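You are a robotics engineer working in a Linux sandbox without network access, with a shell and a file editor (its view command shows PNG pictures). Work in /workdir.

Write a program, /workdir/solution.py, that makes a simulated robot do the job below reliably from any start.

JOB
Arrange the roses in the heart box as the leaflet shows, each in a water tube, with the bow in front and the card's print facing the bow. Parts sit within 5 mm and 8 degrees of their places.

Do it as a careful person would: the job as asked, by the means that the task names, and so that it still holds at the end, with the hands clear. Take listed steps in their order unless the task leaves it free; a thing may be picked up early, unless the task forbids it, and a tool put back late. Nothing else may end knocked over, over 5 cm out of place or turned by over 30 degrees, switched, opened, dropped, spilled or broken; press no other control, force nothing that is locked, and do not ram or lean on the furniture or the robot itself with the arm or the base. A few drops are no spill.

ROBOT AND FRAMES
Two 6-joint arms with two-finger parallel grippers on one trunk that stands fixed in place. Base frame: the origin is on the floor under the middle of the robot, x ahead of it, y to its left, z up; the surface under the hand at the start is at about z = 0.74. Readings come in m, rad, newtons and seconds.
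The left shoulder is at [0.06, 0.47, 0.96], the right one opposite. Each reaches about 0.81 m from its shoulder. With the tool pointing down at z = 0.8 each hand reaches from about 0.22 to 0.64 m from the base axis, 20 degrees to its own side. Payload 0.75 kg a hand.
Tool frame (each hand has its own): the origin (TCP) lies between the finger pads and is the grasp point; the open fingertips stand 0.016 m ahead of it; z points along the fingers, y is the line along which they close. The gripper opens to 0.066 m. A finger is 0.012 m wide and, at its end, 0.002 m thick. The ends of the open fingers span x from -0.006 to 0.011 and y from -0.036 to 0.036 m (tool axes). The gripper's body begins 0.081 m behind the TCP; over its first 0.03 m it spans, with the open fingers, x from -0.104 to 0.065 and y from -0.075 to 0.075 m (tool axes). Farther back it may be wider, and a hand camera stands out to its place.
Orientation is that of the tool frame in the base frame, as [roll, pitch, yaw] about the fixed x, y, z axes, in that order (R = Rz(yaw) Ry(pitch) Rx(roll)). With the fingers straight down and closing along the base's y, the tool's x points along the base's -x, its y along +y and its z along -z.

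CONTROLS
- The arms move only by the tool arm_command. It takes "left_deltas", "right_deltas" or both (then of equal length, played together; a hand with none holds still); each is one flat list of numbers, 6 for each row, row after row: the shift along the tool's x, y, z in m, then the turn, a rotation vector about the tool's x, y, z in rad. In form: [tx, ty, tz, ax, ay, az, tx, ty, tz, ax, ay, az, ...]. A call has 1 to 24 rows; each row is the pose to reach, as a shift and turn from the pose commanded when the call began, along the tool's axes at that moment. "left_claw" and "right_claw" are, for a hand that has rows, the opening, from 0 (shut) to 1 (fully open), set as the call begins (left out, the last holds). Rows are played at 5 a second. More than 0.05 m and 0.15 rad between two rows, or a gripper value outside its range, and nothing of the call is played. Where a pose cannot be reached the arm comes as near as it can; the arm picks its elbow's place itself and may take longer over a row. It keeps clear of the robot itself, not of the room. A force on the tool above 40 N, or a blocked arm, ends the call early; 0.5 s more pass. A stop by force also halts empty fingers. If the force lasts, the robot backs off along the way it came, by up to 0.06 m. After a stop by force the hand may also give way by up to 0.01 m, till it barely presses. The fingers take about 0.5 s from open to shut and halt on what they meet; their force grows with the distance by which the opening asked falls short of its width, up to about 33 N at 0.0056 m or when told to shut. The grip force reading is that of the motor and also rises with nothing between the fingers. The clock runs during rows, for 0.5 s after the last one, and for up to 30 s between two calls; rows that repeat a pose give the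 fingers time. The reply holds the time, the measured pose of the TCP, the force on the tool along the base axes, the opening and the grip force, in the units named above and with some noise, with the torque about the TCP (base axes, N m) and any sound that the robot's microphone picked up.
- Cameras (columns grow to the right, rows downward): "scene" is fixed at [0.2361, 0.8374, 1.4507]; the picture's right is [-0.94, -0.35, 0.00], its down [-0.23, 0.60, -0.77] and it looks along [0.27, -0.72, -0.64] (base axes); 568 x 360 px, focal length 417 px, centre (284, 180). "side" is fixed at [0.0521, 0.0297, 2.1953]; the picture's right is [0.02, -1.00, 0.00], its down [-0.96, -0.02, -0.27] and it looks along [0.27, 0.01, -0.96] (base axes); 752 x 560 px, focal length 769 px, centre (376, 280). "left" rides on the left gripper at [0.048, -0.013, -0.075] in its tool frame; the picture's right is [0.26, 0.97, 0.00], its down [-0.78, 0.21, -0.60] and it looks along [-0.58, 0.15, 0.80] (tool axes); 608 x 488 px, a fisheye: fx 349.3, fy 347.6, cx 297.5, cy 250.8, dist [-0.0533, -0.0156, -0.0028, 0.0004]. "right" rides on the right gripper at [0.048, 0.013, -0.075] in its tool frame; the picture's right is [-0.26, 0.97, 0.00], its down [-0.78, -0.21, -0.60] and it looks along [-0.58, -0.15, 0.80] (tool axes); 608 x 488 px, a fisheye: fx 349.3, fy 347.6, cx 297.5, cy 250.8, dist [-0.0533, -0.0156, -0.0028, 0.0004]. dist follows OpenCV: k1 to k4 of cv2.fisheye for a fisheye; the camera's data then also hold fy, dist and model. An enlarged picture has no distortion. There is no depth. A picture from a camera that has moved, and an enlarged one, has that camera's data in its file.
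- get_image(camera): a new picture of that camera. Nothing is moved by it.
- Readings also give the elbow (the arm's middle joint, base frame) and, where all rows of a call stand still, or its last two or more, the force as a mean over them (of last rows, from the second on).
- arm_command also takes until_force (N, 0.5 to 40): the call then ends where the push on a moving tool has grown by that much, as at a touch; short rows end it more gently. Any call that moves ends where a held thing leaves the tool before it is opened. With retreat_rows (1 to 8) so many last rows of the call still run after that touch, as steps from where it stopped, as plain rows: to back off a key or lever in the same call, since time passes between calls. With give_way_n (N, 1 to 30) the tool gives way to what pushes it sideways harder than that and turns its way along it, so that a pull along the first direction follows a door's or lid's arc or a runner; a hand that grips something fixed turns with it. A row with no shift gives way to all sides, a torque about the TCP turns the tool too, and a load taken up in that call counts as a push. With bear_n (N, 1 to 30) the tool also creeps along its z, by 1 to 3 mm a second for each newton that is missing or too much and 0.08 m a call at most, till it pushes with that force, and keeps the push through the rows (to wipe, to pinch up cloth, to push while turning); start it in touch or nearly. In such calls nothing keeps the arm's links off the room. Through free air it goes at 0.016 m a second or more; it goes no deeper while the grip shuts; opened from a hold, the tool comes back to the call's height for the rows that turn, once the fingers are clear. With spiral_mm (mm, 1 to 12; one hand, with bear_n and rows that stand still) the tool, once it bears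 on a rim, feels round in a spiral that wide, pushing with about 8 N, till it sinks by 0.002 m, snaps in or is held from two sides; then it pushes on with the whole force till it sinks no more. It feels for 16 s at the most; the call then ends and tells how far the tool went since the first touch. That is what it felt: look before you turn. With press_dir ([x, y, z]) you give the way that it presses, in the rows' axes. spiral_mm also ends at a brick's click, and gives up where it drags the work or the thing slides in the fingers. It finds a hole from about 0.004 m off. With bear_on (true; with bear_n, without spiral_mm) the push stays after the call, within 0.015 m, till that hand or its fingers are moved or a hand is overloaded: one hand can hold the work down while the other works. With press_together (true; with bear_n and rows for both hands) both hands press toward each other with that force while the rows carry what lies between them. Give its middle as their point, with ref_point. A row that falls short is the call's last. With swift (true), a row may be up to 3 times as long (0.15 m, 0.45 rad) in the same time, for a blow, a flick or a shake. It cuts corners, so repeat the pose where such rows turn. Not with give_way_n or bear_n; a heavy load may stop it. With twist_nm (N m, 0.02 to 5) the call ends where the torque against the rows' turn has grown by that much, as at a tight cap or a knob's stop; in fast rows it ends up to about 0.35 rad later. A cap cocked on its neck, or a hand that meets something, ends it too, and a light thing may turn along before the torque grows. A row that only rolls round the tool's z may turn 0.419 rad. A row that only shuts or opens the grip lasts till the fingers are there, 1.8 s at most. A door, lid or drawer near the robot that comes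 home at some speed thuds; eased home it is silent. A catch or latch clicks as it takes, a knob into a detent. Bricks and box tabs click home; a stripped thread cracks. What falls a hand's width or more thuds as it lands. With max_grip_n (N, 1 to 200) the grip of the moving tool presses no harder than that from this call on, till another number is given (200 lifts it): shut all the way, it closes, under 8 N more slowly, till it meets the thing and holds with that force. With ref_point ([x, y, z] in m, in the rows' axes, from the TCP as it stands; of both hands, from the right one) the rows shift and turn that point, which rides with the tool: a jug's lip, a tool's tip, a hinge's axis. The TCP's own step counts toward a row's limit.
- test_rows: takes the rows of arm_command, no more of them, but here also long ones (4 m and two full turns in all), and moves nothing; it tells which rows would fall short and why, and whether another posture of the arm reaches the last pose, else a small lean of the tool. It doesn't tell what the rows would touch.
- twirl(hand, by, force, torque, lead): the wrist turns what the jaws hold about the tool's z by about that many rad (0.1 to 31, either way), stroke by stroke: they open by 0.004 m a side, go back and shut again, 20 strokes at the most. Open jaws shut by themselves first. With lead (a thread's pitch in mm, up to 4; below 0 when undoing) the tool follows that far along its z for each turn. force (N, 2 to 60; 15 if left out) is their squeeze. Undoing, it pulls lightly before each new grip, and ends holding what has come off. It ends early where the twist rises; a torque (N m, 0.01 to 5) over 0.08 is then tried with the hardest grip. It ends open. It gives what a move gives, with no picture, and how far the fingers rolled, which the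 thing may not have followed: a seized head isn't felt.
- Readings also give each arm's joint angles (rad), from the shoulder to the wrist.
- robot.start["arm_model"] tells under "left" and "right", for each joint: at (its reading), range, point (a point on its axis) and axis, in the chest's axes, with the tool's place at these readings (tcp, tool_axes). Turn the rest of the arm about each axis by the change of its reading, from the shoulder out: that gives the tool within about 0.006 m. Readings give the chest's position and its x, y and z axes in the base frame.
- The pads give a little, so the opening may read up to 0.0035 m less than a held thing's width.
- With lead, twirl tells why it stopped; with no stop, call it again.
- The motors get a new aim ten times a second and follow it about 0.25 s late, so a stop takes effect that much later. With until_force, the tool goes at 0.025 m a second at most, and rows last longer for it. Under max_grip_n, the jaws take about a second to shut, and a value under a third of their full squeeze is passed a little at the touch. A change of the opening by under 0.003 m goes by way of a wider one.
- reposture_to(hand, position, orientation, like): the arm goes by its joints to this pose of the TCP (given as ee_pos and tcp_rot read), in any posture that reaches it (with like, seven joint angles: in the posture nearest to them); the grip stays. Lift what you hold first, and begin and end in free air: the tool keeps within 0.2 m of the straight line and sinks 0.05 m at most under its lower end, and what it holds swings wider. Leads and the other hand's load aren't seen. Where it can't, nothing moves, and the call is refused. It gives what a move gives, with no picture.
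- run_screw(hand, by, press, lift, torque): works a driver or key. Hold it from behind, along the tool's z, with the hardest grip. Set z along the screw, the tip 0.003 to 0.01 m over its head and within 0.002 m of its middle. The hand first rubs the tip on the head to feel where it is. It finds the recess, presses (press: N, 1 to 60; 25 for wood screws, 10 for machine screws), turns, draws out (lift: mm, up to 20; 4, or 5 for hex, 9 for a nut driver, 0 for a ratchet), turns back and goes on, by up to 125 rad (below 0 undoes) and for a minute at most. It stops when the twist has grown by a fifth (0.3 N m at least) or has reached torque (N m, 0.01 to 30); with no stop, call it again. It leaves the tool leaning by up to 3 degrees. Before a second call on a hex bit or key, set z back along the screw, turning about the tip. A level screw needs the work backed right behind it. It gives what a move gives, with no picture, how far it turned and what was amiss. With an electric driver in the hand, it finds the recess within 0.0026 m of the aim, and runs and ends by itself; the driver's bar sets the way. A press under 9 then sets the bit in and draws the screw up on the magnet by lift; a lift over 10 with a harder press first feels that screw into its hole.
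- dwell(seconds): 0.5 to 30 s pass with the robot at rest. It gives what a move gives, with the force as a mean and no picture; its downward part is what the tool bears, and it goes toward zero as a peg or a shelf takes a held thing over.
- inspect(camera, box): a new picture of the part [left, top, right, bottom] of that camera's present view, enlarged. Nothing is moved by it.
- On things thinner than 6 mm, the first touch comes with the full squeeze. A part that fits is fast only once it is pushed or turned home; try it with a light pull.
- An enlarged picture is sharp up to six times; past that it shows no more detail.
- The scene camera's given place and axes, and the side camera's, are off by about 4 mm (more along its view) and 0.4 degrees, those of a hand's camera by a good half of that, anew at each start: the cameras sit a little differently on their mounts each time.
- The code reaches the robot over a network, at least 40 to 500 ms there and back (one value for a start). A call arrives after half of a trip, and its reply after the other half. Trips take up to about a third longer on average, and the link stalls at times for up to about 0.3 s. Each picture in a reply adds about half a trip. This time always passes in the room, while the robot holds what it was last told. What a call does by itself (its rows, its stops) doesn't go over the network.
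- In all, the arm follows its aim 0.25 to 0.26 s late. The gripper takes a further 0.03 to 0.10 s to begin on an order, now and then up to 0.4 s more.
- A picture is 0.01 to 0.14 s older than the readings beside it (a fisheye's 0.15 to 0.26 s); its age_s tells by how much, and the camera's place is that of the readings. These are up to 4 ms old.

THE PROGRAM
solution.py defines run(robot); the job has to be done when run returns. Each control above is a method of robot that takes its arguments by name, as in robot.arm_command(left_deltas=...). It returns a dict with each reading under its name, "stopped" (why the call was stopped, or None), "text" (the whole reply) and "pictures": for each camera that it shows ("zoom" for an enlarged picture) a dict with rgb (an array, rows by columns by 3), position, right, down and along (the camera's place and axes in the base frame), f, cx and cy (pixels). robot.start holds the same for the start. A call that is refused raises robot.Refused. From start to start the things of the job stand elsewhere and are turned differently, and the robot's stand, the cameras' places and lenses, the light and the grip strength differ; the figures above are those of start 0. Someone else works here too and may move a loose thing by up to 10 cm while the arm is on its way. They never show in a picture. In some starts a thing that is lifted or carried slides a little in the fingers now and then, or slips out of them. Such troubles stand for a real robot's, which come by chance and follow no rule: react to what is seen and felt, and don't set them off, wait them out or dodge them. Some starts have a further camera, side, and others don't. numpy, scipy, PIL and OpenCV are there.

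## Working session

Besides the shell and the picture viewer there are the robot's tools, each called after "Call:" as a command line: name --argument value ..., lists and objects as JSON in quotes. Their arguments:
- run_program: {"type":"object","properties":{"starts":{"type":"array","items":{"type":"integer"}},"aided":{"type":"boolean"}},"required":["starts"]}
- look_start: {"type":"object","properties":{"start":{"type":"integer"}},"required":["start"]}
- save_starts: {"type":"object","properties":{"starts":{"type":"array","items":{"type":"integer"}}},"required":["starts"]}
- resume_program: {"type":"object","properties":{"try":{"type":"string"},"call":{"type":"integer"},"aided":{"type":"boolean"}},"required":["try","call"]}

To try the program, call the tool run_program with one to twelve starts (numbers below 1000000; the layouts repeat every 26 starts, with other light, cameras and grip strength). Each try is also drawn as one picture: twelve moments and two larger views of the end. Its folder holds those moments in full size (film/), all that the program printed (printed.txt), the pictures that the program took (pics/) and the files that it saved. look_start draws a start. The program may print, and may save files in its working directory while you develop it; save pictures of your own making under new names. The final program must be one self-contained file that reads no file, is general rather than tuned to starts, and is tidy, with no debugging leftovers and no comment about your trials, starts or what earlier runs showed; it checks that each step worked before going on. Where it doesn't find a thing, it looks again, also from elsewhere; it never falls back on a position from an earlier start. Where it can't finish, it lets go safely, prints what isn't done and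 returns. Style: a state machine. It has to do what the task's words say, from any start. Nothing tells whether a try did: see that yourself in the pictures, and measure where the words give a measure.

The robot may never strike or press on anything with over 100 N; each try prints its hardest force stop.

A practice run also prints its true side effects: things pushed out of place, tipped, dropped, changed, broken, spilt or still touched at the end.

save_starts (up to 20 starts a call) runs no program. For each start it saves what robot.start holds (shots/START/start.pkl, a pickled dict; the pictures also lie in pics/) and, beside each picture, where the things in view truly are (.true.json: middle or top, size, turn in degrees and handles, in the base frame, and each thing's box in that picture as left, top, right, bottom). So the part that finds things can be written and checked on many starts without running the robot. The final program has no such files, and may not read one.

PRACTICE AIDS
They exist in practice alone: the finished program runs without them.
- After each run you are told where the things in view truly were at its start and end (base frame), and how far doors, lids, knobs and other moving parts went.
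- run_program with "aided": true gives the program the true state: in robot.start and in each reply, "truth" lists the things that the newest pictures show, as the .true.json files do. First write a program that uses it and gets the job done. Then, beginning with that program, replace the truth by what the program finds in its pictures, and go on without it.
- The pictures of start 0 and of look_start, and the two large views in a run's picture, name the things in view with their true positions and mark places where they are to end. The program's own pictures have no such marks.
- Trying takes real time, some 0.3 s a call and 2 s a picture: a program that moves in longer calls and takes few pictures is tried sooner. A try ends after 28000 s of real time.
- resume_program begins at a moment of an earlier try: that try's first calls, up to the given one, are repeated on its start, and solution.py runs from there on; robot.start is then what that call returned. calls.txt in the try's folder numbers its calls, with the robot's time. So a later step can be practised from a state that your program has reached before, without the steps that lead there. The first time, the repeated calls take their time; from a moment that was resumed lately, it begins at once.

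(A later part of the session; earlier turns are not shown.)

```bash
cd /workdir; ls; wc -l src/*.py; cat src/a_geometry.py src/a_parts.py
```

```text
__pycache__
dev
out
pics
runs
shots
solution.py
src
start0
   86 src/a_geometry.py
   73 src/a_parts.py
  151 src/b_arm.py
  304 src/b_vision.py
  131 src/c_find.py
  113 src/c_small.py
   40 src/d_calibrate.py
  176 src/e_hand.py
  426 src/f_job.py
 1500 total
from collections import Counter, namedtuple
from dataclasses import dataclass
from functools import cached_property
from itertools import chain, product
from typing import Callable

import numpy as np
import cv2
from scipy import ndimage
from scipy.optimize import least_squares
from scipy.spatial.transform import Rotation

MM = 1e-3
DEG = np.pi / 180
TABLE = 0.74
UP = np.array([0.0, 0.0, 1.0])
inv = np.linalg.inv
norm = np.linalg.norm


class Trouble(Exception):
    """A step did not come off."""


# ---------------------------------------------------------------- poses

def frame(shift=(0, 0, 0), turn=(0, 0, 0)):
    pose = np.eye(4)
    pose[:3, :3] = cv2.Rodrigues(np.array(turn, float))[0]
    pose[:3, 3] = shift
    return pose


def twist(pose):
    return np.r_[pose[:3, 3], Rotation.from_matrix(pose[:3, :3]).as_rotvec()]


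def flat(x, y, yaw=0.0, z=TABLE):
    return frame((x, y, z), (0, 0, yaw))


def carry(pose, points):
    return np.asarray(points) @ pose[:3, :3].T + pose[:3, 3]


def shifted(pose, shift):
    return frame(shift) @ pose


def at_height(pose, z):
    return shifted(pose, UP * (z - pose[2, 3]))


def raised(pose, height):
    return pose @ frame(UP * height)


def spun(pose, angle):
    return pose @ frame(turn=UP * angle)


def heading(vector):
    return np.arctan2(vector[1], vector[0])


def wrap(angle, period=2 * np.pi):
    return (angle + period / 2) % period - period / 2


def unit(vector):
    return vector / (norm(vector, axis=-1, keepdims=True) + 1e-12)


def swing(start, end):
    """The smallest turn that takes one direction to another."""
    axis = np.cross(start, end)
    return unit(axis) * np.arctan2(norm(axis), np.dot(start, end))


def tool_pose(point, yaw=0.0, tilt=0.0):
    """Fingers down, the camera facing `yaw`, the fingertips swung that way by `tilt`."""
    return frame(point, (0, 0, yaw)) @ frame(turn=(0, np.pi - tilt, 0))


def level(pose, z=TABLE):
    return flat(*pose[:2, 3], heading(pose[:, 0]), z)
# ---------------------------------------------------------------- the shapes of the parts

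def circle(radius, z, centre=(0, 0), count=24):
    angle = np.arange(count) * 2 * np.pi / count
    return np.column_stack([centre[0] + radius * np.cos(angle), centre[1] + radius * np.sin(angle), np.full(count, z)])


def cylinder(radius, low, high, centre=(0, 0)):
    return np.vstack([circle(radius, low, centre), circle(radius, high, centre)])


def rectangle(half_x, half_y, z):
    return np.array([[half_x, half_y, z], [-half_x, half_y, z], [-half_x, -half_y, z], [half_x, -half_y, z]])


def block(half_x, half_y, low, high):
    return np.vstack([rectangle(half_x, half_y, low), rectangle(half_x, half_y, high)])


def heart(radius, z, spacing=6 * MM):
    """A heart's outline about the middle socket; x runs from the point to the cleft."""
    angle = np.linspace(-np.arcsin(LOBE[1] / radius), 135 * DEG, 40)
    lobe = np.column_stack([LOBE[0] + radius * np.cos(angle), LOBE[1] + radius * np.sin(angle), np.full(40, z)])
    point = [LOBE[0] - LOBE[1] - radius * np.sqrt(2), 0, z]
    return resample(np.vstack([lobe, point, lobe[:0:-1] * [1, -1, 1]]), spacing)


def finger_solids(gap):
    """Slices of both fingers, in the tool's frame."""
    cuts = [np.array([[x * MM, gap / 2 + y * MM, z * MM] for x in across for y in through]) for z, across, through in FINGER]
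    return [np.vstack(pair) * [1, side, 1] for side in (1, -1) for pair in zip(cuts, cuts[1:])]


def tube_solids(foot, hidden=0.0):
    """A tube from `hidden` above its foot up."""
    body = cylinder(7.6 * MM, max(hidden, 5 * MM), 65 * MM)
    return [np.vstack([circle(5 * MM, hidden), body]) + foot, cylinder(9.65 * MM, 65 * MM, 75 * MM) + foot]


def stick_solid(length, hidden=0.0):
    """A pick's pointed stick, hanging from the origin."""
    return np.vstack([rectangle(MM, MM, hidden - length), block(3 * MM, 3 * MM, max(hidden, 5 * MM) - length, 0)])


def stalk_solid(tip, hidden=0.0):
    return np.vstack([circle(1.5 * MM, hidden), cylinder(3 * MM, max(hidden, 5 * MM), 77 * MM)]) + tip


def bloom_solid(tip, margin=0.0):
    return np.vstack([circle(radius * MM + margin, z * MM) for z, radius in BLOOM]) + tip


FINGER = [(15, (-2, 9), (-0.5, 2)), (-20, (-13.5, 16), (3, 17)), (-45, (-23, 21), (5, 29)), (-56, (-28, 28), (6, 35)),
          (-75, (-28, 28), (6, 38))]
FINGER_LINES = [((6.5, 32.77, 14.5), (-0.5, 32.63, 14.1), 8), ((9.4, 35.72, 12.3), (15.84, 49.85, -20), 16),
                ((-1.77, 32.89, 11.3), (-20.55, 38.25, -40), 20)]
BLOOM = [(79, 4), (89, 14), (113, 25), (116, 25), (123, 12)]
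LOBE = np.array([0.9, 46.8]) * MM
SOCKETS = np.array([[0, 0, 0], [-1, -1, 0], [-1, 1, 0], [1, -1, 0], [1, 1, 0], [0, -2, 0], [0, 2, 0], [-2, 0, 0]]) * 38.89 * MM
CLEFT_SOCKET, POINT_SOCKET = np.array([[32.5, 0, 54], [-119.5, 0, 54]]) * MM
BOX_FLOOR, SOCKET_RIM, CAP_TOP, BOX_RIM = 4 * MM, 44 * MM, 82 * MM, 86 * MM
TUBE_RACK = np.array([47, 95, 28]) * MM
TUBE_HOLES = np.array([[x, y, 8] for x in (-24, 24) for y in (72, 24, -24, -72)]) * MM
ROSE_RACK = np.array([101, 101, 48]) * MM
ROSE_HOLES = np.array([[x, y, 8] for x in (-80, 0, 80) for y in (-80, 0, 80)]) * MM
PICK_BLOCK = np.array([21.5, 61.5, 38]) * MM
BOW_HOLE, HOLDER_HOLE = np.array([[0, -40, 10], [0, 40, 10]]) * MM
CARD_BLOCK = np.array([30, 18, 20]) * MM
CARD_SOLID, CARD_MIDDLE = block(37.5 * MM, 0.6 * MM, -25 * MM, 25 * MM), 33 * MM
CLIP = np.vstack([rectangle(3 * MM, 14 * MM, -10 * MM), rectangle(4.1 * MM, 14 * MM, 10 * MM)])
BOW_KNOT = np.vstack([block(6.7 * MM, 6.7 * MM, -9 * MM, 0), rectangle(4 * MM, 4 * MM, 3.5 * MM)])
BOW_LOOP = np.array([[x, side * y, z] for x, y in ((6, 1.3), (20, 6.7), (26, 6.8), (30, 5.5), (31.8, 2))
                     for side in (1, -1) for z in (x / 30 - 9.7, 0.43 * x - 1)]) * MM
```

```bash
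cd /workdir; cat src/b_arm.py src/b_vision.py
```

```text
# ---------------------------------------------------------------- an arm

class Arm:
    """One arm with its camera. Poses are true ones: the joints' zero errors are taken out."""

    UPPER, CROOK, FORE, HAND = 0.3, 0.0595, 0.3, 0.1998
    STRETCH = 0.59
    SPAN = 66 * MM

    def __init__(self, robot, name):
        self.robot, self.name = robot, name
        self.shoulder = np.add(robot.start["chest position"], robot.start["arm_model"][name]["point"][1])
        self.senses = np.array([-1, 1, 1, -1, 1, -1] if name == "left" else [1] * 6)
        self.note(robot.start)
        self.command = self.read
        self.zero = np.zeros(6)
        self.trim = np.zeros(6)
        self.camera = robot.start["pictures"][name]
        self.mount = self.given_mount = inv(self.read) @ camera_pose(self.camera)
        self.gains = np.ones(3)
        self.knows_fingers = False

    def note(self, reply):
        self.read = frame(reply[self.name + "_ee_pos"], Rotation.from_euler("xyz", reply[self.name + "_tcp_rot"]).as_rotvec())
        self.gap = reply[self.name + "_finger_gap"]

    def joints(self, pose):
        wrist = self.wrist(pose)
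        upper, crook = np.hypot(self.UPPER, self.CROOK), np.arctan2(self.CROOK, self.UPPER)
        bend = np.arccos(np.clip((wrist @ wrist - upper ** 2 - self.FORE ** 2) / (2 * upper * self.FORE), -1, 1))
        lift = np.arctan2(norm(wrist[:2]), wrist[2]) - np.arctan2(self.FORE * np.sin(bend), upper + self.FORE * np.cos(bend))
        forearm = Rotation.from_euler("ZY", [heading(wrist), lift + bend])
        return np.r_[heading(wrist), lift - crook, bend + crook, (forearm.inv() * Rotation.from_matrix(pose[:3, :3])).as_euler("ZYZ")]

    def forward(self, q):
        return (frame(self.shoulder, (0, 0, q[0])) @ frame(turn=(0, q[1], 0)) @ frame((self.CROOK, 0, self.UPPER), (0, q[2], 0))
                @ frame((0, 0, self.FORE), (0, 0, q[3])) @ frame(turn=(0, q[4], 0)) @ frame((0, 0, self.HAND), (0, 0, q[5])))

    def wrist(self, pose):
        return pose[:3, 3] - self.HAND * pose[:3, 2] - self.shoulder

    def corrected(self, read):
        return self.forward(self.joints(read) + self.zero)

    @property
    def pose(self):
        return self.corrected(self.read)

    def bearing(self, point):
        return heading(point[:2] - self.shoulder[:2])

    def reaches(self, pose):
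        return norm(self.wrist(pose)) <= self.STRETCH

    def leaned(self, pose, angle, about=None):
        """The pose with the wrist leaning toward the shoulder."""
        about = pose[:3, 3] if about is None else about
        return frame(about, unit(np.cross(about - self.shoulder, UP)) * angle) @ shifted(pose, -about)

    def within_reach(self, pose):
        for _ in range(60):
            if not self.reaches(pose):
                pose = self.leaned(pose, DEG)
        return pose

    def line(self, start, end, speed, ease):
        """Poses along a straight line, with the wrist turning the way that its joints allow."""
        first, last = self.joints(start), self.joints(end)
        length = norm((end - start)[:3, 3])
        turn = max(abs(last - first)[3:].max(), norm(twist(inv(start) @ end)[3:]))
        marks = list(np.linspace(0, 1, int(max(length / (0.2 * speed), turn / 0.13)) + 2)[1:])
        span = max(length, 0.2 * turn)
        if ease and span / len(marks) > 8 * MM:
            marks.insert(-1, 1 - 3 * MM / span)
        for mark in marks:
            pose, straight = self.forward(first + mark * (last - first)), start + mark * (end - start)
            pose = frame(turn=swing(pose[:3, 2], straight[:3, 2])) @ pose
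            pose[:3, 3] = straight[:3, 3]
            yield pose

    def play(self, poses, **options):
        """Sends poses as rows."""
        fine = []
        for start, end in zip([self.command] + poses, poses):
            step = twist(inv(start) @ end)
            count = int(max(norm(step[:3]) / 0.048, norm(step[3:]) / 0.145)) + 1
            fine += [start @ frame(step[:3] * k / count, step[3:] * k / count) for k in range(1, count + 1)]
        for first in range(0, len(fine), 24):
            batch = fine[first:first + 24]
            rows = np.ravel([twist(inv(self.command) @ pose) for pose in batch]).tolist()
            reply = self.robot.arm_command(**{self.name + "_deltas": rows}, **options)
            self.note(reply)
            self.command = batch[-1]
            if reply["stopped"] or "out of reach" in reply["text"]:
                self.command = self.read
                raise Trouble(f"the {self.name} arm stopped: {reply['stopped'] or 'out of reach'}")

    def regain(self):
        """In free air, gives the arm its usual posture and a command that is known exactly."""
        pose = self.command = self.within_reach(self.read)
        self.note(self.robot.reposture_to(hand=self.name, position=pose[:3, 3].tolist(),
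                                          orientation=Rotation.from_matrix(pose[:3, :3]).as_euler("xyz").tolist(),
                                          like=np.insert(self.joints(pose) * self.senses, 2, 0).tolist()))
        self.trim[:] = 0

    def lags(self, q):
        """How far the joints rest behind their command, by sag and friction, after turning back and after turning on."""
        reach, slope = norm(self.wrist(self.forward(q))[:2]), q[1] + q[2]
        sag = [0, 4.8 - 52 * reach, -8 * np.sin(slope), 11.5 * np.sin(slope) * np.sin(q[3]) * np.sin(q[4]),
               -11.5 * (np.cos(slope) * np.sin(q[4]) + np.sin(slope) * np.cos(q[3]) * np.cos(q[4])), 0]
        return (sag + np.outer([-1, 1], [2.6, 0.6 + 31 * reach, 6.5, 2.8, 3, 2.9])) * 1e-3 + self.trim

    def move(self, *targets, speed=0.22, free=True, **options):
        """Goes through the targets, leading each joint by its lag; in free air it learns what is left of that nearby."""
        path = [self.pose]
        for target in targets:
            path += self.line(path[-1], target, speed, target is targets[-1])
        self.trim *= np.exp(-norm((path[-1] - path[0])[:3, 3]) / 0.1)
        aim, rest, way, poses = self.joints(self.command), self.joints(self.read), np.zeros(6), []
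        for pose in path[1:]:
            goal = self.joints(pose) - self.zero
            lags = self.lags(goal)
            moves = (abs(goal - rest) > 1e-3) | ((goal - rest) * way > 0)
            way, rest = np.where(moves, np.sign(goal - rest), way), np.where(moves, goal, rest)
            aim = np.where(moves, goal + np.where(way > 0, lags[1], lags[0]), np.clip(aim, *(rest + lags)))
            poses.append(self.forward(aim))
        self.play(poses, **options)
        if free:
            self.trim = np.clip(self.trim + 0.4 * abs(way) * (rest - self.joints(self.read)), -0.01, 0.01)

    def settle(self, target, tolerance=1.3 * MM):
        for _ in range(4):
            if norm((self.pose - target)[:3, 3] * [1, 1, 0.7]) > tolerance:
                self.move(target, speed=0.03)

    def opening(self, gap):
        return {self.name + "_claw": min(gap / self.SPAN, 1.0)}

    def grip(self, gap, rows=3, **options):
        self.play([self.command] * rows, **self.opening(gap), **options)

    def look(self, points=None, margin=15 * MM):
        """The camera's picture, or an enlarged one of some points."""
        if points is None:
            return View(self, self.robot.get_image(camera=self.name)["pictures"][self.name])
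        whole = View(self, self.camera, self.read)
        pixels = whole.project(np.array(points))
        half = np.clip(np.ptp(pixels, axis=0).max() / 2 + margin * whole.scale(np.mean(points, 0)), 45, 240)
        centre = np.clip((pixels.min(0) + pixels.max(0)) / 2, half, whole.size - half)
        box = [int(edge) for edge in np.r_[centre - half, centre + half]]
        return View(self, self.robot.inspect(camera=self.name, box=box)["pictures"]["zoom"])
# ---------------------------------------------------------------- pictures

class View:
    """A picture of a hand's camera, placed by that arm's present calibration."""

    def __init__(self, arm, picture, read=None):
        self.arm, self.gap, self.picture, self.raw = arm, arm.gap, picture, picture["rgb"]
        self.read = camera_pose(picture) @ inv(arm.given_mount) if read is None else read
        self.focal = np.array([picture["f"], picture.get("fy", picture["f"])])
        self.centre = np.array([picture["cx"], picture["cy"]]) - 0.5
        self.lens = picture["dist"] if picture.get("model") == "fisheye" else None
        self.size = np.array(self.raw.shape[1::-1])
        self.tool = self.arm.corrected(self.read)
        self.pose = self.tool @ self.arm.mount
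        self.eye = self.pose[:3, 3]

    def again(self):
        """The same picture under the arm's newest calibration."""
        view = View(self.arm, self.picture)
        view.gap = self.gap
        return view

    def bend(self, angle):
        return 1 + sum(k * angle ** (2 * i + 2) for i, k in enumerate(self.lens))

    def project(self, points):
        local = (points - self.eye) @ self.pose[:3, :3]
        if self.lens is None:
            return local[..., :2] / np.maximum(local[..., 2:], MM) * self.focal + self.centre
        radius = norm(local[..., :2], axis=-1, keepdims=True) + 1e-12
        angle = np.minimum(np.arctan2(radius, local[..., 2:]), 1.4)
        return local[..., :2] * (angle * self.bend(angle) / radius) * self.focal + self.centre

    def rays(self, pixels):
        plane = (np.asarray(pixels, float) - self.centre) / self.focal
        if self.lens is not None:
            angle = radius = np.clip(norm(plane, axis=-1, keepdims=True), 1e-9, 1.15)
            for _ in range(12):
                angle = radius / self.bend(angle)
            plane = unit(plane) * np.tan(angle)
        return unit(np.concatenate([plane, np.ones_like(plane[..., :1])], -1)) @ self.pose[:3, :3].T

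    def on_level(self, pixels, z):
        rays = self.rays(pixels)
        return self.eye + rays * (z - self.eye[2]) / np.minimum(rays[..., 2:], -0.02)

    def scale(self, point):
        """Pixels to the metre at a point."""
        return self.focal[0] / norm(point - self.eye)

    def cover(self, solids):
        """The pixels that convex solids cover."""
        mask = np.zeros(self.raw.shape[:2], np.uint8)
        for solid in solids:
            pixels = np.clip(self.project(solid), -9e3, 9e3).round().astype(np.int32)
            cv2.fillConvexPoly(mask, cv2.convexHull(pixels), 1)
        return mask

    @cached_property
    def clear(self):
        """1 where neither a finger nor the lens's rim hides the room."""
        hidden = self.cover(carry(self.tool, part) for part in finger_solids(self.gap))
        if self.lens is not None:
            rows, columns = np.indices(hidden.shape)
            hidden[np.hypot(columns - self.centre[0], rows - self.centre[1]) > 0.93 * self.focal[0]] = 1
        return 1 - cv2.dilate(hidden, disc(3 if self.arm.knows_fingers else 14)).astype(np.float32)

    @cached_property
    def rgb(self):
        return cv2.GaussianBlur(self.raw * self.arm.gains.astype(np.float32), (0, 0), 0.7)

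    def blend(self, *weights):
        return self.rgb @ np.float32(weights) / (self.rgb.sum(2) + 45)

    @cached_property
    def colour(self):
        return np.log(self.rgb + 20)

    @cached_property
    def light(self):
        return np.log(self.rgb.mean(2) + 20)

    @cached_property
    def green(self):
        return np.clip(np.minimum(self.blend(-6, 6, 0), self.blend(0, 12, -12)), 0, 1)

    @cached_property
    def leafy(self):
        return np.clip(np.minimum(self.blend(-8, 8, 0), self.blend(7, 0, -7)), 0, 1)

    @cached_property
    def gold(self):
        return np.clip(np.minimum(self.blend(-12, 21, -9), self.blend(8, -3, -5)), 0, 1)

    @cached_property
    def rosy(self):
        return np.clip(np.minimum(self.blend(7, -15, 8), self.blend(10, -10, 0)), 0, 1)

    @cached_property
    def warm(self):
        return np.clip(self.blend(5, 0, -5), 0, 1)

    @cached_property
    def yellow(self):
        return self.blend(0, 5, -5)


def camera_pose(picture):
    axes = np.array([picture["right"], picture["down"], picture["along"]]).T
    return frame(picture["position"], Rotation.from_matrix(axes).as_rotvec())


def disc(radius):
    reach = int(radius)
    return (np.hypot(*np.mgrid[-reach:reach + 1, -reach:reach + 1]) <= radius).astype(np.uint8)


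def sample(image, pixels, outside=cv2.BORDER_CONSTANT):
    spots = np.float32(pixels)
    if spots.ndim == 2:
        return sample(image, spots[:, None], outside)[:, 0] if len(spots) else np.zeros(0)
    return cv2.remap(image, spots, None, cv2.INTER_LINEAR, borderMode=outside)


class Plan:
    """A square of the table as seen from straight above: rows along x, columns along y."""

    def __init__(self, centre, half, step, reach=np.inf):
        self.step = step
        ticks = np.arange(-half, half + step / 2, step)
        self.xy = np.dstack(np.meshgrid(centre[0] + ticks, centre[1] + ticks, indexing="ij"))
        self.beyond = norm(self.xy - centre[:2], axis=2) > reach

    def level(self, view, image, z):
        """The image laid on the level z, and where that is in sight."""
        pixels = view.project(np.dstack([self.xy, np.full(self.xy.shape[:2], z)]))
        return sample(image, pixels, cv2.BORDER_REPLICATE), sample(view.clear, pixels)

    def mean(self, image, outer, inner=0.0):
        """Means over a disc or ring about each cell."""
        reach = int(outer / self.step) + 1
        radius = np.hypot(*np.mgrid[-reach:reach + 1, -reach:reach + 1])
        kernel = np.clip(outer / self.step - radius + 0.5, 0, 1)
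        if inner:
            kernel -= np.clip(inner / self.step - radius + 0.5, 0, 1)
        return cv2.filter2D(image, -1, np.float32(kernel / kernel.sum()))

    def contrast(self, image, seen, limit):
        """How far each cell stands out from what is round it."""
        around = self.mean(image * seen, 18 * MM) / (self.mean(seen, 18 * MM) + 1e-3)
        return self.mean(np.clip(image - around, -limit, limit) * seen, 3 * MM)

    def footprint(self, view, image, height):
        """Where an upright block may stand whose colour the image marks: from -0.5 (not) to 0.5."""
        levels = [self.level(view, image, TABLE + z) for z in (0, height)]
        return self.mean(np.min([np.clip(2 * value - 0.9, -0.5, 0.5) * seen for value, seen in levels], 0), 3 * MM)

    def search(self, layers, yaws):
        """Where a pattern scores best. A layer is a score map and the pattern's points on it."""
        best = (-np.inf, None)
        size = len(self.xy)
        rim = int(max(norm(points[:, :2], axis=1).max() for _, points in layers) / self.step) + 2
        padded = [np.pad(score, rim) for score, _ in layers]
        for yaw in yaws:
            total = np.float32(-1e3) * self.beyond
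            for score, (_, points) in zip(padded, layers):
                for i, j in (carry(flat(0, 0, yaw), points)[:, :2] / self.step).round().astype(int) + rim:
                    total += score[i:i + size, j:j + size]
            if total.max() > best[0]:
                best = total.max(), flat(*self.xy.reshape(-1, 2)[total.argmax()], yaw)
        return best[0] / sum(len(points) for _, points in layers), best[1]


# ---------------------------------------------------------------- fitting shapes to edges

Edges = namedtuple("Edges", "view image points normals")
Fit = namedtuple("Fit", "pose support count information")


def loop_edges(view, image, pose, loop):
    """The edge points of a closed curve, inside which the image is high."""
    pixels = view.project(carry(pose, loop))
    along = unit(np.roll(pixels, -1, 0) - np.roll(pixels, 1, 0))
    normals = along[:, ::-1] * [1, -1]
    return Edges(view, image, loop, normals * np.sign(np.sum(normals * (pixels - pixels.mean(0)))))


def line_edges(view, image, pose, start, end, count):
    points = np.linspace(start, end, count)
    along = unit(np.gradient(view.project(carry(pose, points)), axis=0))
    return Edges(view, image, points, along[:, ::-1] * [1, -1])


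def outline_edges(view, image, pose, solids, spacing=2 * MM):
    """The silhouette of a body made of convex solids, inside which the image is high."""
    eye = carry(inv(pose), view.eye)
    facing = frame(turn=swing(UP, unit(np.vstack(solids).mean(0) - eye)))[:3, :3]

    def picture(points):
        local = (points - eye) @ facing
        return np.float32(1e3 * local[:, :2] / local[:, 2:])

    hulls = [solid[cv2.convexHull(picture(solid), returnPoints=False)[:, 0]] for solid in solids]
    parts = []
    for hull in hulls:
        edges = loop_edges(view, image, pose, resample(hull, spacing))
        for other in (picture(other) for other in hulls if other is not hull):
            edges = only(edges, [cv2.pointPolygonTest(other, spot, True) < -3 for spot in picture(edges.points).tolist()])
        parts.append(edges)
    return Edges(view, image, np.vstack([e.points for e in parts]), np.vstack([e.normals for e in parts]))


def resample(loop, spacing):
    loop = np.vstack([loop, loop[:1]])
    length = np.r_[0, np.cumsum(norm(np.diff(loop, axis=0), axis=1))]
    marks = np.linspace(0, length[-1], max(8, int(length[-1] / spacing)), endpoint=False)
    return np.column_stack([np.interp(marks, length, column) for column in loop.T])


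def only(edges, keep):
    keep = np.array(keep, bool)
    return edges._replace(points=edges.points[keep], normals=edges.normals[keep])


def unhidden(edges, pose, hidden):
    return only(edges, sample(np.float32(hidden), edges.view.project(carry(pose, edges.points))) < 0.1)


def match_edges(edges, pose, reach, behind_fingers):
    """Looks across each edge point for the steepest fall of the image; gives the pixel and a weight."""
    view = edges.view
    pixels = view.project(carry(pose, edges.points))
    keep = np.all((pixels > 3) & (pixels < view.size - 4), axis=1)
    if behind_fingers:
        keep &= sample(view.clear, pixels) > 0.9
    edges, pixels = only(edges, keep), pixels[keep]
    if not keep.any():
        return edges, pixels, np.zeros(0)
    grain = np.sqrt(view.focal[0] / 350)
    count = int(max(2 * reach * view.scale(carry(pose, edges.points.mean(0))) / grain, 3)) + 4
    steps = np.arange(-count, count + 1) * grain / 2
    values = sample(edges.image, pixels[:, None] + edges.normals[:, None] * steps[:, None], cv2.BORDER_REPLICATE)
    fall = -2 * ndimage.gaussian_filter1d(values, 1.5, axis=1, order=1, mode="nearest")
    if fall.ndim == 3:
        fall = norm(fall, axis=2)
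    peak = (fall[:, 3:-3] >= fall[:, 2:-4]) & (fall[:, 3:-3] > fall[:, 4:-2])
    best = 3 + np.argmax(peak * (np.sqrt(np.maximum(fall, 0)) * (1 - 0.5 * abs(steps / steps[-1])))[:, 3:-3], axis=1)
    rows = np.arange(len(best))
    before, top, after = (fall[rows, best + k] for k in (-1, 0, 1))
    between = np.clip((after - before) / (2 * (2 * top - before - after) + 1e-9), -0.5, 0.5)
    found = pixels + edges.normals * (steps[best] + between * grain / 2)[:, None]
    return edges, found, np.clip(top / 0.04 - 0.25, 0, 1) * peak[rows, best - 3]


def fit_shape(shape, guess, slack, reaches=(5 * MM, 3 * MM, 1.5 * MM), behind_fingers=True):
    """Moves a pose till the edges shape(pose) lie on those of the pictures.

    slack is how far the guess may be off, as shifts and turns in its own axes.
    """
    slack = np.array(slack, float)
    free = np.flatnonzero(slack)
    state = np.zeros(6)
    support, count, information = 0.0, 0, np.zeros((6, 6))

    def posed(state):
        return guess @ frame(state[:3], state[3:])

    for reach in reaches:
        matches = [match_edges(edges, posed(state), reach, behind_fingers) for edges in shape(posed(state))]
        matches = [match for match in matches if len(match[2])]
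        if not matches:
            return Fit(guess, 0.0, 0, information)
        strength = np.concatenate([weights for _, _, weights in matches])
        pixel = np.concatenate([np.full(len(w), 1 / e.view.scale(carry(guess, e.points.mean(0)))) for e, _, w in matches])

        def misses(state):
            pose = posed(state)
            return pixel * np.concatenate([np.sum((e.view.project(carry(pose, e.points)) - found) * e.normals, 1)
                                           for e, found, _ in matches])

        noise = np.hypot(pixel, 0.3 * MM)
        for width in (1.0, 0.5, 0.25, 0.2):
            miss = misses(state)
            slope = np.column_stack([(misses(state + 1e-5 * np.eye(6)[k]) - miss) / 1e-5 for k in free])
            weights = strength / (1 + (miss / np.maximum(width * reach, 0.7 * pixel)) ** 2) ** 2 / noise ** 2
            information[np.ix_(free, free)] = slope.T @ (slope * weights[:, None])
            state[free] -= np.linalg.solve(information[np.ix_(free, free)] + np.diag(slack[free] ** -2),
                                           slope.T @ (weights * miss) + state[free] / slack[free] ** 2)
        support, count = np.mean(strength * (abs(misses(state)) < 1.5 * noise)), len(strength)
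    return Fit(posed(state), support, count, information)


def best_fit(shape, guesses, slack, **options):
    """The best supported fit from several guesses; a plainly good one ends the search."""
    fits = []
    for guess in guesses:
        fits.append(fit_shape(shape, guess, slack, **options))
        if fits[-1].support > 0.85:
            break
    return max(fits, key=lambda fit: fit.support * np.sqrt(fit.count))


def around(pose, step):
    return [pose] + [pose @ frame(shift) for shift in circle(step, 0, count=6)]
```

```bash
cd /workdir; cat src/c_find.py src/c_small.py src/d_calibrate.py
```

```text
# ---------------------------------------------------------------- what the things on the table look like

LOOSE = np.r_[[20 * MM] * 3, [4 * DEG] * 3]
ON_TABLE = np.r_[10 * MM, 10 * MM, 2 * MM, 0, 0, 4 * DEG]
WIDE = np.array([7, 5, 3, 1.5]) * MM


def finger_edges(view, image, pose):
    return [line_edges(view, image, pose, np.multiply(start, mirror), np.multiply(end, mirror), count)
            for start, end, count in FINGER_LINES for mirror in ([MM, MM, MM], [MM, -MM, MM])]


def visible(edges, pose, solids):
    """The edges that the solids do not hide."""
    hidden = edges[0].view.cover(carry(pose, solid) for solid in solids)
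    return [unhidden(part, pose, hidden) for part in edges]


def wood_edges(view, pose, size, load):
    outline = outline_edges(view, view.warm, pose, [block(size[0], size[1], 0, size[2])], size.max() / 15)
    return visible([outline], pose, load)


def full_rack_edges(view, pose):
    tubes = [solid for hole in TUBE_HOLES for solid in tube_solids(hole, 20 * MM)]
    return [outline_edges(view, view.green, pose, tubes, 4 * MM)] + rack_edges(view, pose)


def rack_edges(view, pose):
    return wood_edges(view, pose, TUBE_RACK, [cylinder(12 * MM, 20 * MM, 77 * MM) + hole for hole in TUBE_HOLES])


def rose_rack_edges(view, pose):
    return wood_edges(view, pose, ROSE_RACK, [bloom_solid(hole, 4 * MM) for hole in ROSE_HOLES])


def pick_block_edges(view, pose):
    load = [block(10 * MM, 36 * MM, 85 * MM, 115 * MM) + BOW_HOLE, block(6 * MM, 17 * MM, 125 * MM, 150 * MM) + HOLDER_HOLE]
    return wood_edges(view, pose, PICK_BLOCK, load)


def card_block_edges(view, pose):
    card = outline_edges(view, view.colour, pose, [CARD_SOLID + UP * CARD_MIDDLE], 3 * MM)
    return wood_edges(view, pose, CARD_BLOCK, [block(39 * MM, 2 * MM, 15 * MM, 60 * MM)]) + [only(card, card.points[:, 2] > CARD_BLOCK[2])]


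def socket_edges(view, pose):
    return [loop_edges(view, -view.light, pose, circle(7.95 * MM, 37.8 * MM, socket, 16)) for socket in SOCKETS]


def insert_edges(view, pose):
    plate = loop_edges(view, view.light, pose, heart(65.5 * MM, 3 * MM, 4 * MM))
    return socket_edges(view, pose) + visible([plate], pose, [cylinder(13 * MM, 0, 42 * MM, socket) for socket in SOCKETS])


def box_edges(view, pose):
    """The rim: its inner edge where the wall's outside faces the camera, else its outer edge."""
    edges = []
    for radius, side in ((67.3 * MM, 1), (70.3 * MM, -1)):
        rim = heart(radius, BOX_RIM, 4 * MM)
        outward = np.cross(unit(np.roll(rim, -1, 0) - np.roll(rim, 1, 0)), UP)
        facing = np.sum(outward * unit(carry(inv(pose), view.eye) - rim), 1)
        edges.append(only(loop_edges(view, -view.light, pose, rim), side * facing > 0.03))
    return edges


def wood_layers(plan, view, size):
    wood = plan.footprint(view, view.warm, size[2])
    return [(sign * wood, resample(rectangle(*(size[:2] - sign * 5 * MM), 0), size[:2].sum() / 8)) for sign in (1, -1)]


def spot_full_rack(view, plan):
    layers = []
    for height in (45 * MM, 60 * MM, 77 * MM):
        green = np.prod(plan.level(view, view.green, TABLE + height), 0)
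        layers.append((plan.mean(green, 6 * MM) - plan.mean(green, 22 * MM, 12 * MM), TUBE_HOLES))
    return [plan.search(layers, np.arange(-90, 90, 3) * DEG)]


def spot_rack(view, plan):
    return [plan.search(wood_layers(plan, view, TUBE_RACK), np.arange(-90, 90, 3) * DEG)]


def spot_rose_rack(view, plan):
    return [plan.search(wood_layers(plan, view, ROSE_RACK), np.arange(-45, 45, 2) * DEG)]


def spot_pick_block(view, plan):
    layers = wood_layers(plan, view, PICK_BLOCK)
    for hole, height in ((BOW_HOLE, 113 * MM), (HOLDER_HOLE, 145 * MM)):
        gold = plan.mean(np.prod(plan.level(view, view.gold, TABLE + height), 0), 4 * MM)
        layers.append((2 * np.minimum(gold, 0.4), hole + np.outer([-1, 0, 1], [0, 9 * MM, 0])))
    return [plan.search(layers, np.arange(0, 360, 4) * DEG)]


def spot_card_block(view, plan):
    return [plan.search(wood_layers(plan, view, CARD_BLOCK), np.arange(first, first + 45, 5) * DEG) for first in range(-180, 0, 45)]


def spot_insert(view, plan):
    light, seen = plan.level(view, view.light, TABLE + 39 * MM)
    holes = np.clip(plan.mean(light, 14 * MM, 9 * MM) - plan.mean(light, 6 * MM), -0.2, 0.3) * (plan.mean(seen, 14 * MM) > 0.95)
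    white = plan.contrast(*plan.level(view, view.light, TABLE + 3 * MM), 0.1)
    layers = [(3 * holes, SOCKETS), (white, heart(60 * MM, 0, 18 * MM)), (-white, heart(71 * MM, 0, 20 * MM))]
    return [plan.search(layers, np.arange(first, first + 90, 4) * DEG) for first in range(0, 360, 90)]


def spot_box(view, plan):
    white = plan.contrast(*plan.level(view, view.light, TABLE + BOX_RIM), 0.15)
    return [plan.search([(-white, heart(62 * MM, 0, 18 * MM)), (white, heart(76 * MM, 0, 20 * MM))], np.arange(0, 360, 4) * DEG)]


Sight = namedtuple("Sight", "spot edges middle distance score")
SIGHTS = {
    "tubes": Sight(spot_full_rack, full_rack_edges, (0, 0, 0.04), 0.28, 0.3),
    "tube rack": Sight(spot_rack, rack_edges, (0, 0, 0.03), 0.30, 0.2),
    "rose rack": Sight(spot_rose_rack, rose_rack_edges, (0, 0, 0.08), 0.38, 0.2),
    "pick block": Sight(spot_pick_block, pick_block_edges, (0, 0, 0.08), 0.30, 0.3),
    "card block": Sight(spot_card_block, card_block_edges, (0, 0, 0.03), 0.28, 0.25),
    "insert": Sight(spot_insert, insert_edges, (-0.03, 0, 0.02), 0.32, 0.08),
    "box": Sight(spot_box, box_edges, (-0.03, 0, 0.08), 0.33, 0.06),
}


def recognise(view, name, slack=ON_TABLE, near=None):
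    """The best fit of a thing in a picture, or None."""
    sight = SIGHTS[name]
    plan = Plan(view.on_level(view.centre * [1, 0.7], TABLE), 0.27, 3 * MM) if near is None else Plan(near, 0.27, 3 * MM, 0.14)
    fits = [fit_shape(lambda pose: sight.edges(view, pose), guess, slack, WIDE)
            for score, guess in sight.spot(view, plan) if score > sight.score]
    return max((fit for fit in fits if fit.support > 0.55 and fit.count > 30), key=lambda fit: fit.support, default=None)
# ---------------------------------------------------------------- the parts that the fingers take

@dataclass(eq=False)
class Part:
    """A part's frame has z up its length; `edges` gives its outline from some height above its tip up."""
    name: str
    length: float  # from the origin down to the tip
    top: float  # from the origin up
    width: float  # between the fingers
    body: list = None
    edges: Callable = None
    play: tuple = None  # how far it may sit off in the fingers, in mm and degrees
    rest: tuple = None  # and how far in its place
    ahead: float = 4 * MM  # of the tool's origin, where it is gripped
    lean: float = 15 * DEG
    force: float = 25

    @property
    def opening(self):
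        return self.width + 19 * MM

    def grasp(self, turn=0.0, lean=None, point=(0, 0, 0)):
        """The tool's pose in the part's frame."""
        return tool_pose(point, turn, self.lean if lean is None else lean) @ frame((-2.5 * MM, 0, -self.ahead))

    def ends(self, pose, hidden=0.0):
        return carry(pose, [UP * self.top, UP * (hidden - self.length)])

    def pointed_edges(self, view, pose, hidden):
        """The outline with its lower end counted several times, since only that shows a swing toward the camera."""
        outline, *others = self.edges(view, pose, hidden)
        down = unit(np.diff(view.project(self.ends(pose)), axis=0)[0])
        end = only(outline, (outline.normals @ down > 0.5) & (outline.points[:, 2] < hidden - self.length + 6 * MM))
        return [outline] + others + [end] * (len(outline.points) // (2 * len(end.points) + 1))


def slack(*sizes):
    """Three shifts in mm and three turns in degrees."""
    return np.multiply(sizes, [MM] * 3 + [DEG] * 3)


def tube_edges(view, pose, hidden):
    top = loop_edges(view, view.colour, pose, circle(9.65 * MM, 75 * MM - TUBE.length))
    return [outline_edges(view, view.green, pose, tube_solids(-UP * TUBE.length, hidden), 1.5 * MM), top]


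def stalk_edges(view, pose, hidden):
    outline = outline_edges(view, view.leafy, pose, [stalk_solid(-UP * ROSE.length, hidden)], MM)
    return visible([outline], pose, [bloom_solid(-UP * ROSE.length, 3 * MM)])


def holder_edges(view, pose, hidden):
    return [outline_edges(view, view.yellow, pose, [stick_solid(HOLDER.length, hidden), CLIP], 1.5 * MM)]


def bow_edges(view, pose, hidden):
    """The loops of a bow that stands in a hole, else its stick."""
    if hidden > 15 * MM:
        outline = outline_edges(view, view.yellow, pose, [BOW_KNOT, BOW_LOOP, BOW_LOOP * [-1, 1, 1]], MM)
        return [only(outline, abs(outline.points[:, 0]) > -2 * outline.points[:, 2])]
    outline = outline_edges(view, view.yellow, pose, [stick_solid(BOW.length, hidden)], 1.2 * MM)
    return visible([outline], pose, [block(36 * MM, 9 * MM, -11 * MM, 9 * MM), block(20 * MM, 7 * MM, -30 * MM, 0)])


def card_edges(view, pose, hidden):
    outline = outline_edges(view, view.colour, pose, [CARD_SOLID], 1.5 * MM)
    return [only(outline, outline.points[:, 2] > hidden - CARD.length - MM)]


INSERT = Part("insert", 33 * MM, 7 * MM, 23 * MM, ahead=6 * MM, force=200)
STAND = Part("card block", 14 * MM, 44 * MM, 35 * MM, ahead=9 * MM)
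TUBE = Part("tube", 69 * MM, 6 * MM, 18 * MM, tube_solids(-UP * 69 * MM), tube_edges,
            play=(0, 0.5, 2, 1.5, 4, 0), rest=(0, 1, 5, 0.5, 0, 0), ahead=3 * MM)
HOLDER = Part("card holder", 135 * MM, 10 * MM, 27 * MM, [stick_solid(135 * MM), CLIP], holder_edges,
              play=(0, 0.5, 2, 1.5, 4, 2), rest=(0, 1, 5, 0.5, 0, 3), ahead=5 * MM)
BOW = Part("bow", 103 * MM, 3 * MM, 13 * MM, [stick_solid(103 * MM)], bow_edges,
           play=(0, 0.3, 0, 1.5, 4, 0), rest=(1, 0, 5, 0, 0.5, 3), ahead=6 * MM, lean=22 * DEG)
ROSE = Part("rose", 109 * MM, 14 * MM, 45 * MM, [stalk_solid(-UP * 109 * MM), bloom_solid(-UP * 109 * MM, 2 * MM)], stalk_edges,
            play=(0, 0.5, 0, 3, 5, 0), lean=18 * DEG, force=8)
CARD = Part("card", 25 * MM, 25 * MM, 1.3 * MM, [CARD_SOLID], card_edges, play=(1, 0.3, 1, 1, 3, 1), rest=(4, 0, 5, 0, 5, 3))


# A mouth's frame has its origin in the middle of its rim.

def socket_mouth(view, pose):
    return [loop_edges(view, -view.light, pose, circle(8 * MM, -2.5 * MM, count=40))]


def square_mouth(view, pose):
    hole = loop_edges(view, -view.light, pose, resample(rectangle(3.3 * MM, 3.3 * MM, -2 * MM), 0.6 * MM))
    return [hole, loop_edges(view, view.colour, pose, resample(rectangle(6.25 * MM, 6.25 * MM, 0), 2.5 * MM))]


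def rack_mouth(view, pose):
    return [loop_edges(view, -view.light, pose, circle(8 * MM, 0, count=40))]


def cap_mouth(view, pose):
    outline = outline_edges(view, view.green, pose, tube_solids(-UP * 75 * MM, 50 * MM), 1.5 * MM)
    return [only(outline, outline.points[:, 2] > -24 * MM), loop_edges(view, -view.light, pose, circle(3.4 * MM, -4 * MM, count=16))]


def clip_mouth(view, pose):
    return [outline_edges(view, view.yellow, pose, [CLIP[:, [1, 0, 2]] - UP * 10 * MM], MM)]


# How a part goes into a mouth: how far above it is steered, how deep it is let go, and how deep it comes to rest.
Seat = namedtuple("Seat", "edges hover release depth")
SOCKET = Seat(socket_mouth, 28 * MM, 18 * MM, 37 * MM)
SQUARE = Seat(square_mouth, 18 * MM, 25 * MM, 47 * MM)
CAP = Seat(cap_mouth, 25 * MM, 57 * MM, 69 * MM)
RACK_HOLE = Seat(rack_mouth, 25 * MM, 19 * MM, 20 * MM)
SLOT = Seat(clip_mouth, 25 * MM, 16 * MM, 16 * MM)
# ---------------------------------------------------------------- calibration

def learn_camera(arm, views):
    """Takes the colour cast from the grey of the table, and the camera's seat from where it shows the fingers."""
    pixels = np.vstack([view.raw[view.clear > 0][::9] for view in views]) + 1.0
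    casts = np.log(pixels.mean(1, keepdims=True) / pixels)[(pixels.min(1) > 50) & (pixels.max(1) < 245)]
    cast = np.median(casts, 0)
    for _ in range(8):
        cast = np.average(casts, 0, np.exp(-(norm(casts - cast, axis=1) / 0.05) ** 2) + 1e-9)
    arm.gains = np.exp(cast)
    stack = np.array([view.colour for view in views])
    still, view = np.dstack([stack.mean(0), stack.std(0).sum(2)]), views[0]
    fits = [fit_shape(lambda pose: finger_edges(view, still, pose), view.tool @ frame((x * MM, 0, z * MM)), [2.5 * MM] * 3 + [0] * 3,
                      np.array([4, 3, 2, 1]) * MM, behind_fingers=False) for x in (0, -3, 3) for z in (0, -4, 4)]
    best = max(fits, key=lambda fit: fit.support - 10 * norm((fit.pose - view.tool)[:3, 3]))
    arm.mount, arm.knows_fingers = inv(best.pose) @ view.pose, True
    return best.support


def learn_joints(arms, sightings):
    """Finds the joints' zero errors with which all sightings of a thing agree and put it flat on the table.

    A sighting is the thing's name, the view, and the thing's pose in the tool's frame. Gives the worst miss.
    """
    guesses = {name: level(view.tool @ local) for name, view, local in sightings}
    spread = np.tile([1.2, 0.6, 0.8, 3, 2, 3], len(arms)) * DEG
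    middle = frame(UP * 40 * MM)

    def misses(state):
        for arm, zero in zip(arms, state[:len(spread)].reshape(-1, 6)):
            arm.zero = zero.copy()
        moves = dict(zip(guesses, state[len(spread):].reshape(-1, 3)))
        return np.array([twist(inv(guesses[name] @ flat(*moves[name], 0) @ middle) @ view.arm.corrected(view.read) @ local @ middle)
                         for name, view, local in sightings]) / [0.5 * MM, 0.5 * MM, 0.7 * MM, 0.4 * DEG, 0.4 * DEG, 0.2 * DEG]

    state = np.zeros(len(spread) + 3 * len(guesses))
    for loss in ("linear", "soft_l1"):
        state = least_squares(lambda state: np.r_[misses(state).ravel(), state[:len(spread)] / spread], state,
                              loss=loss, f_scale=2.0, x_scale=0.01, max_nfev=30, ftol=1e-4).x
    return misses(state)
```

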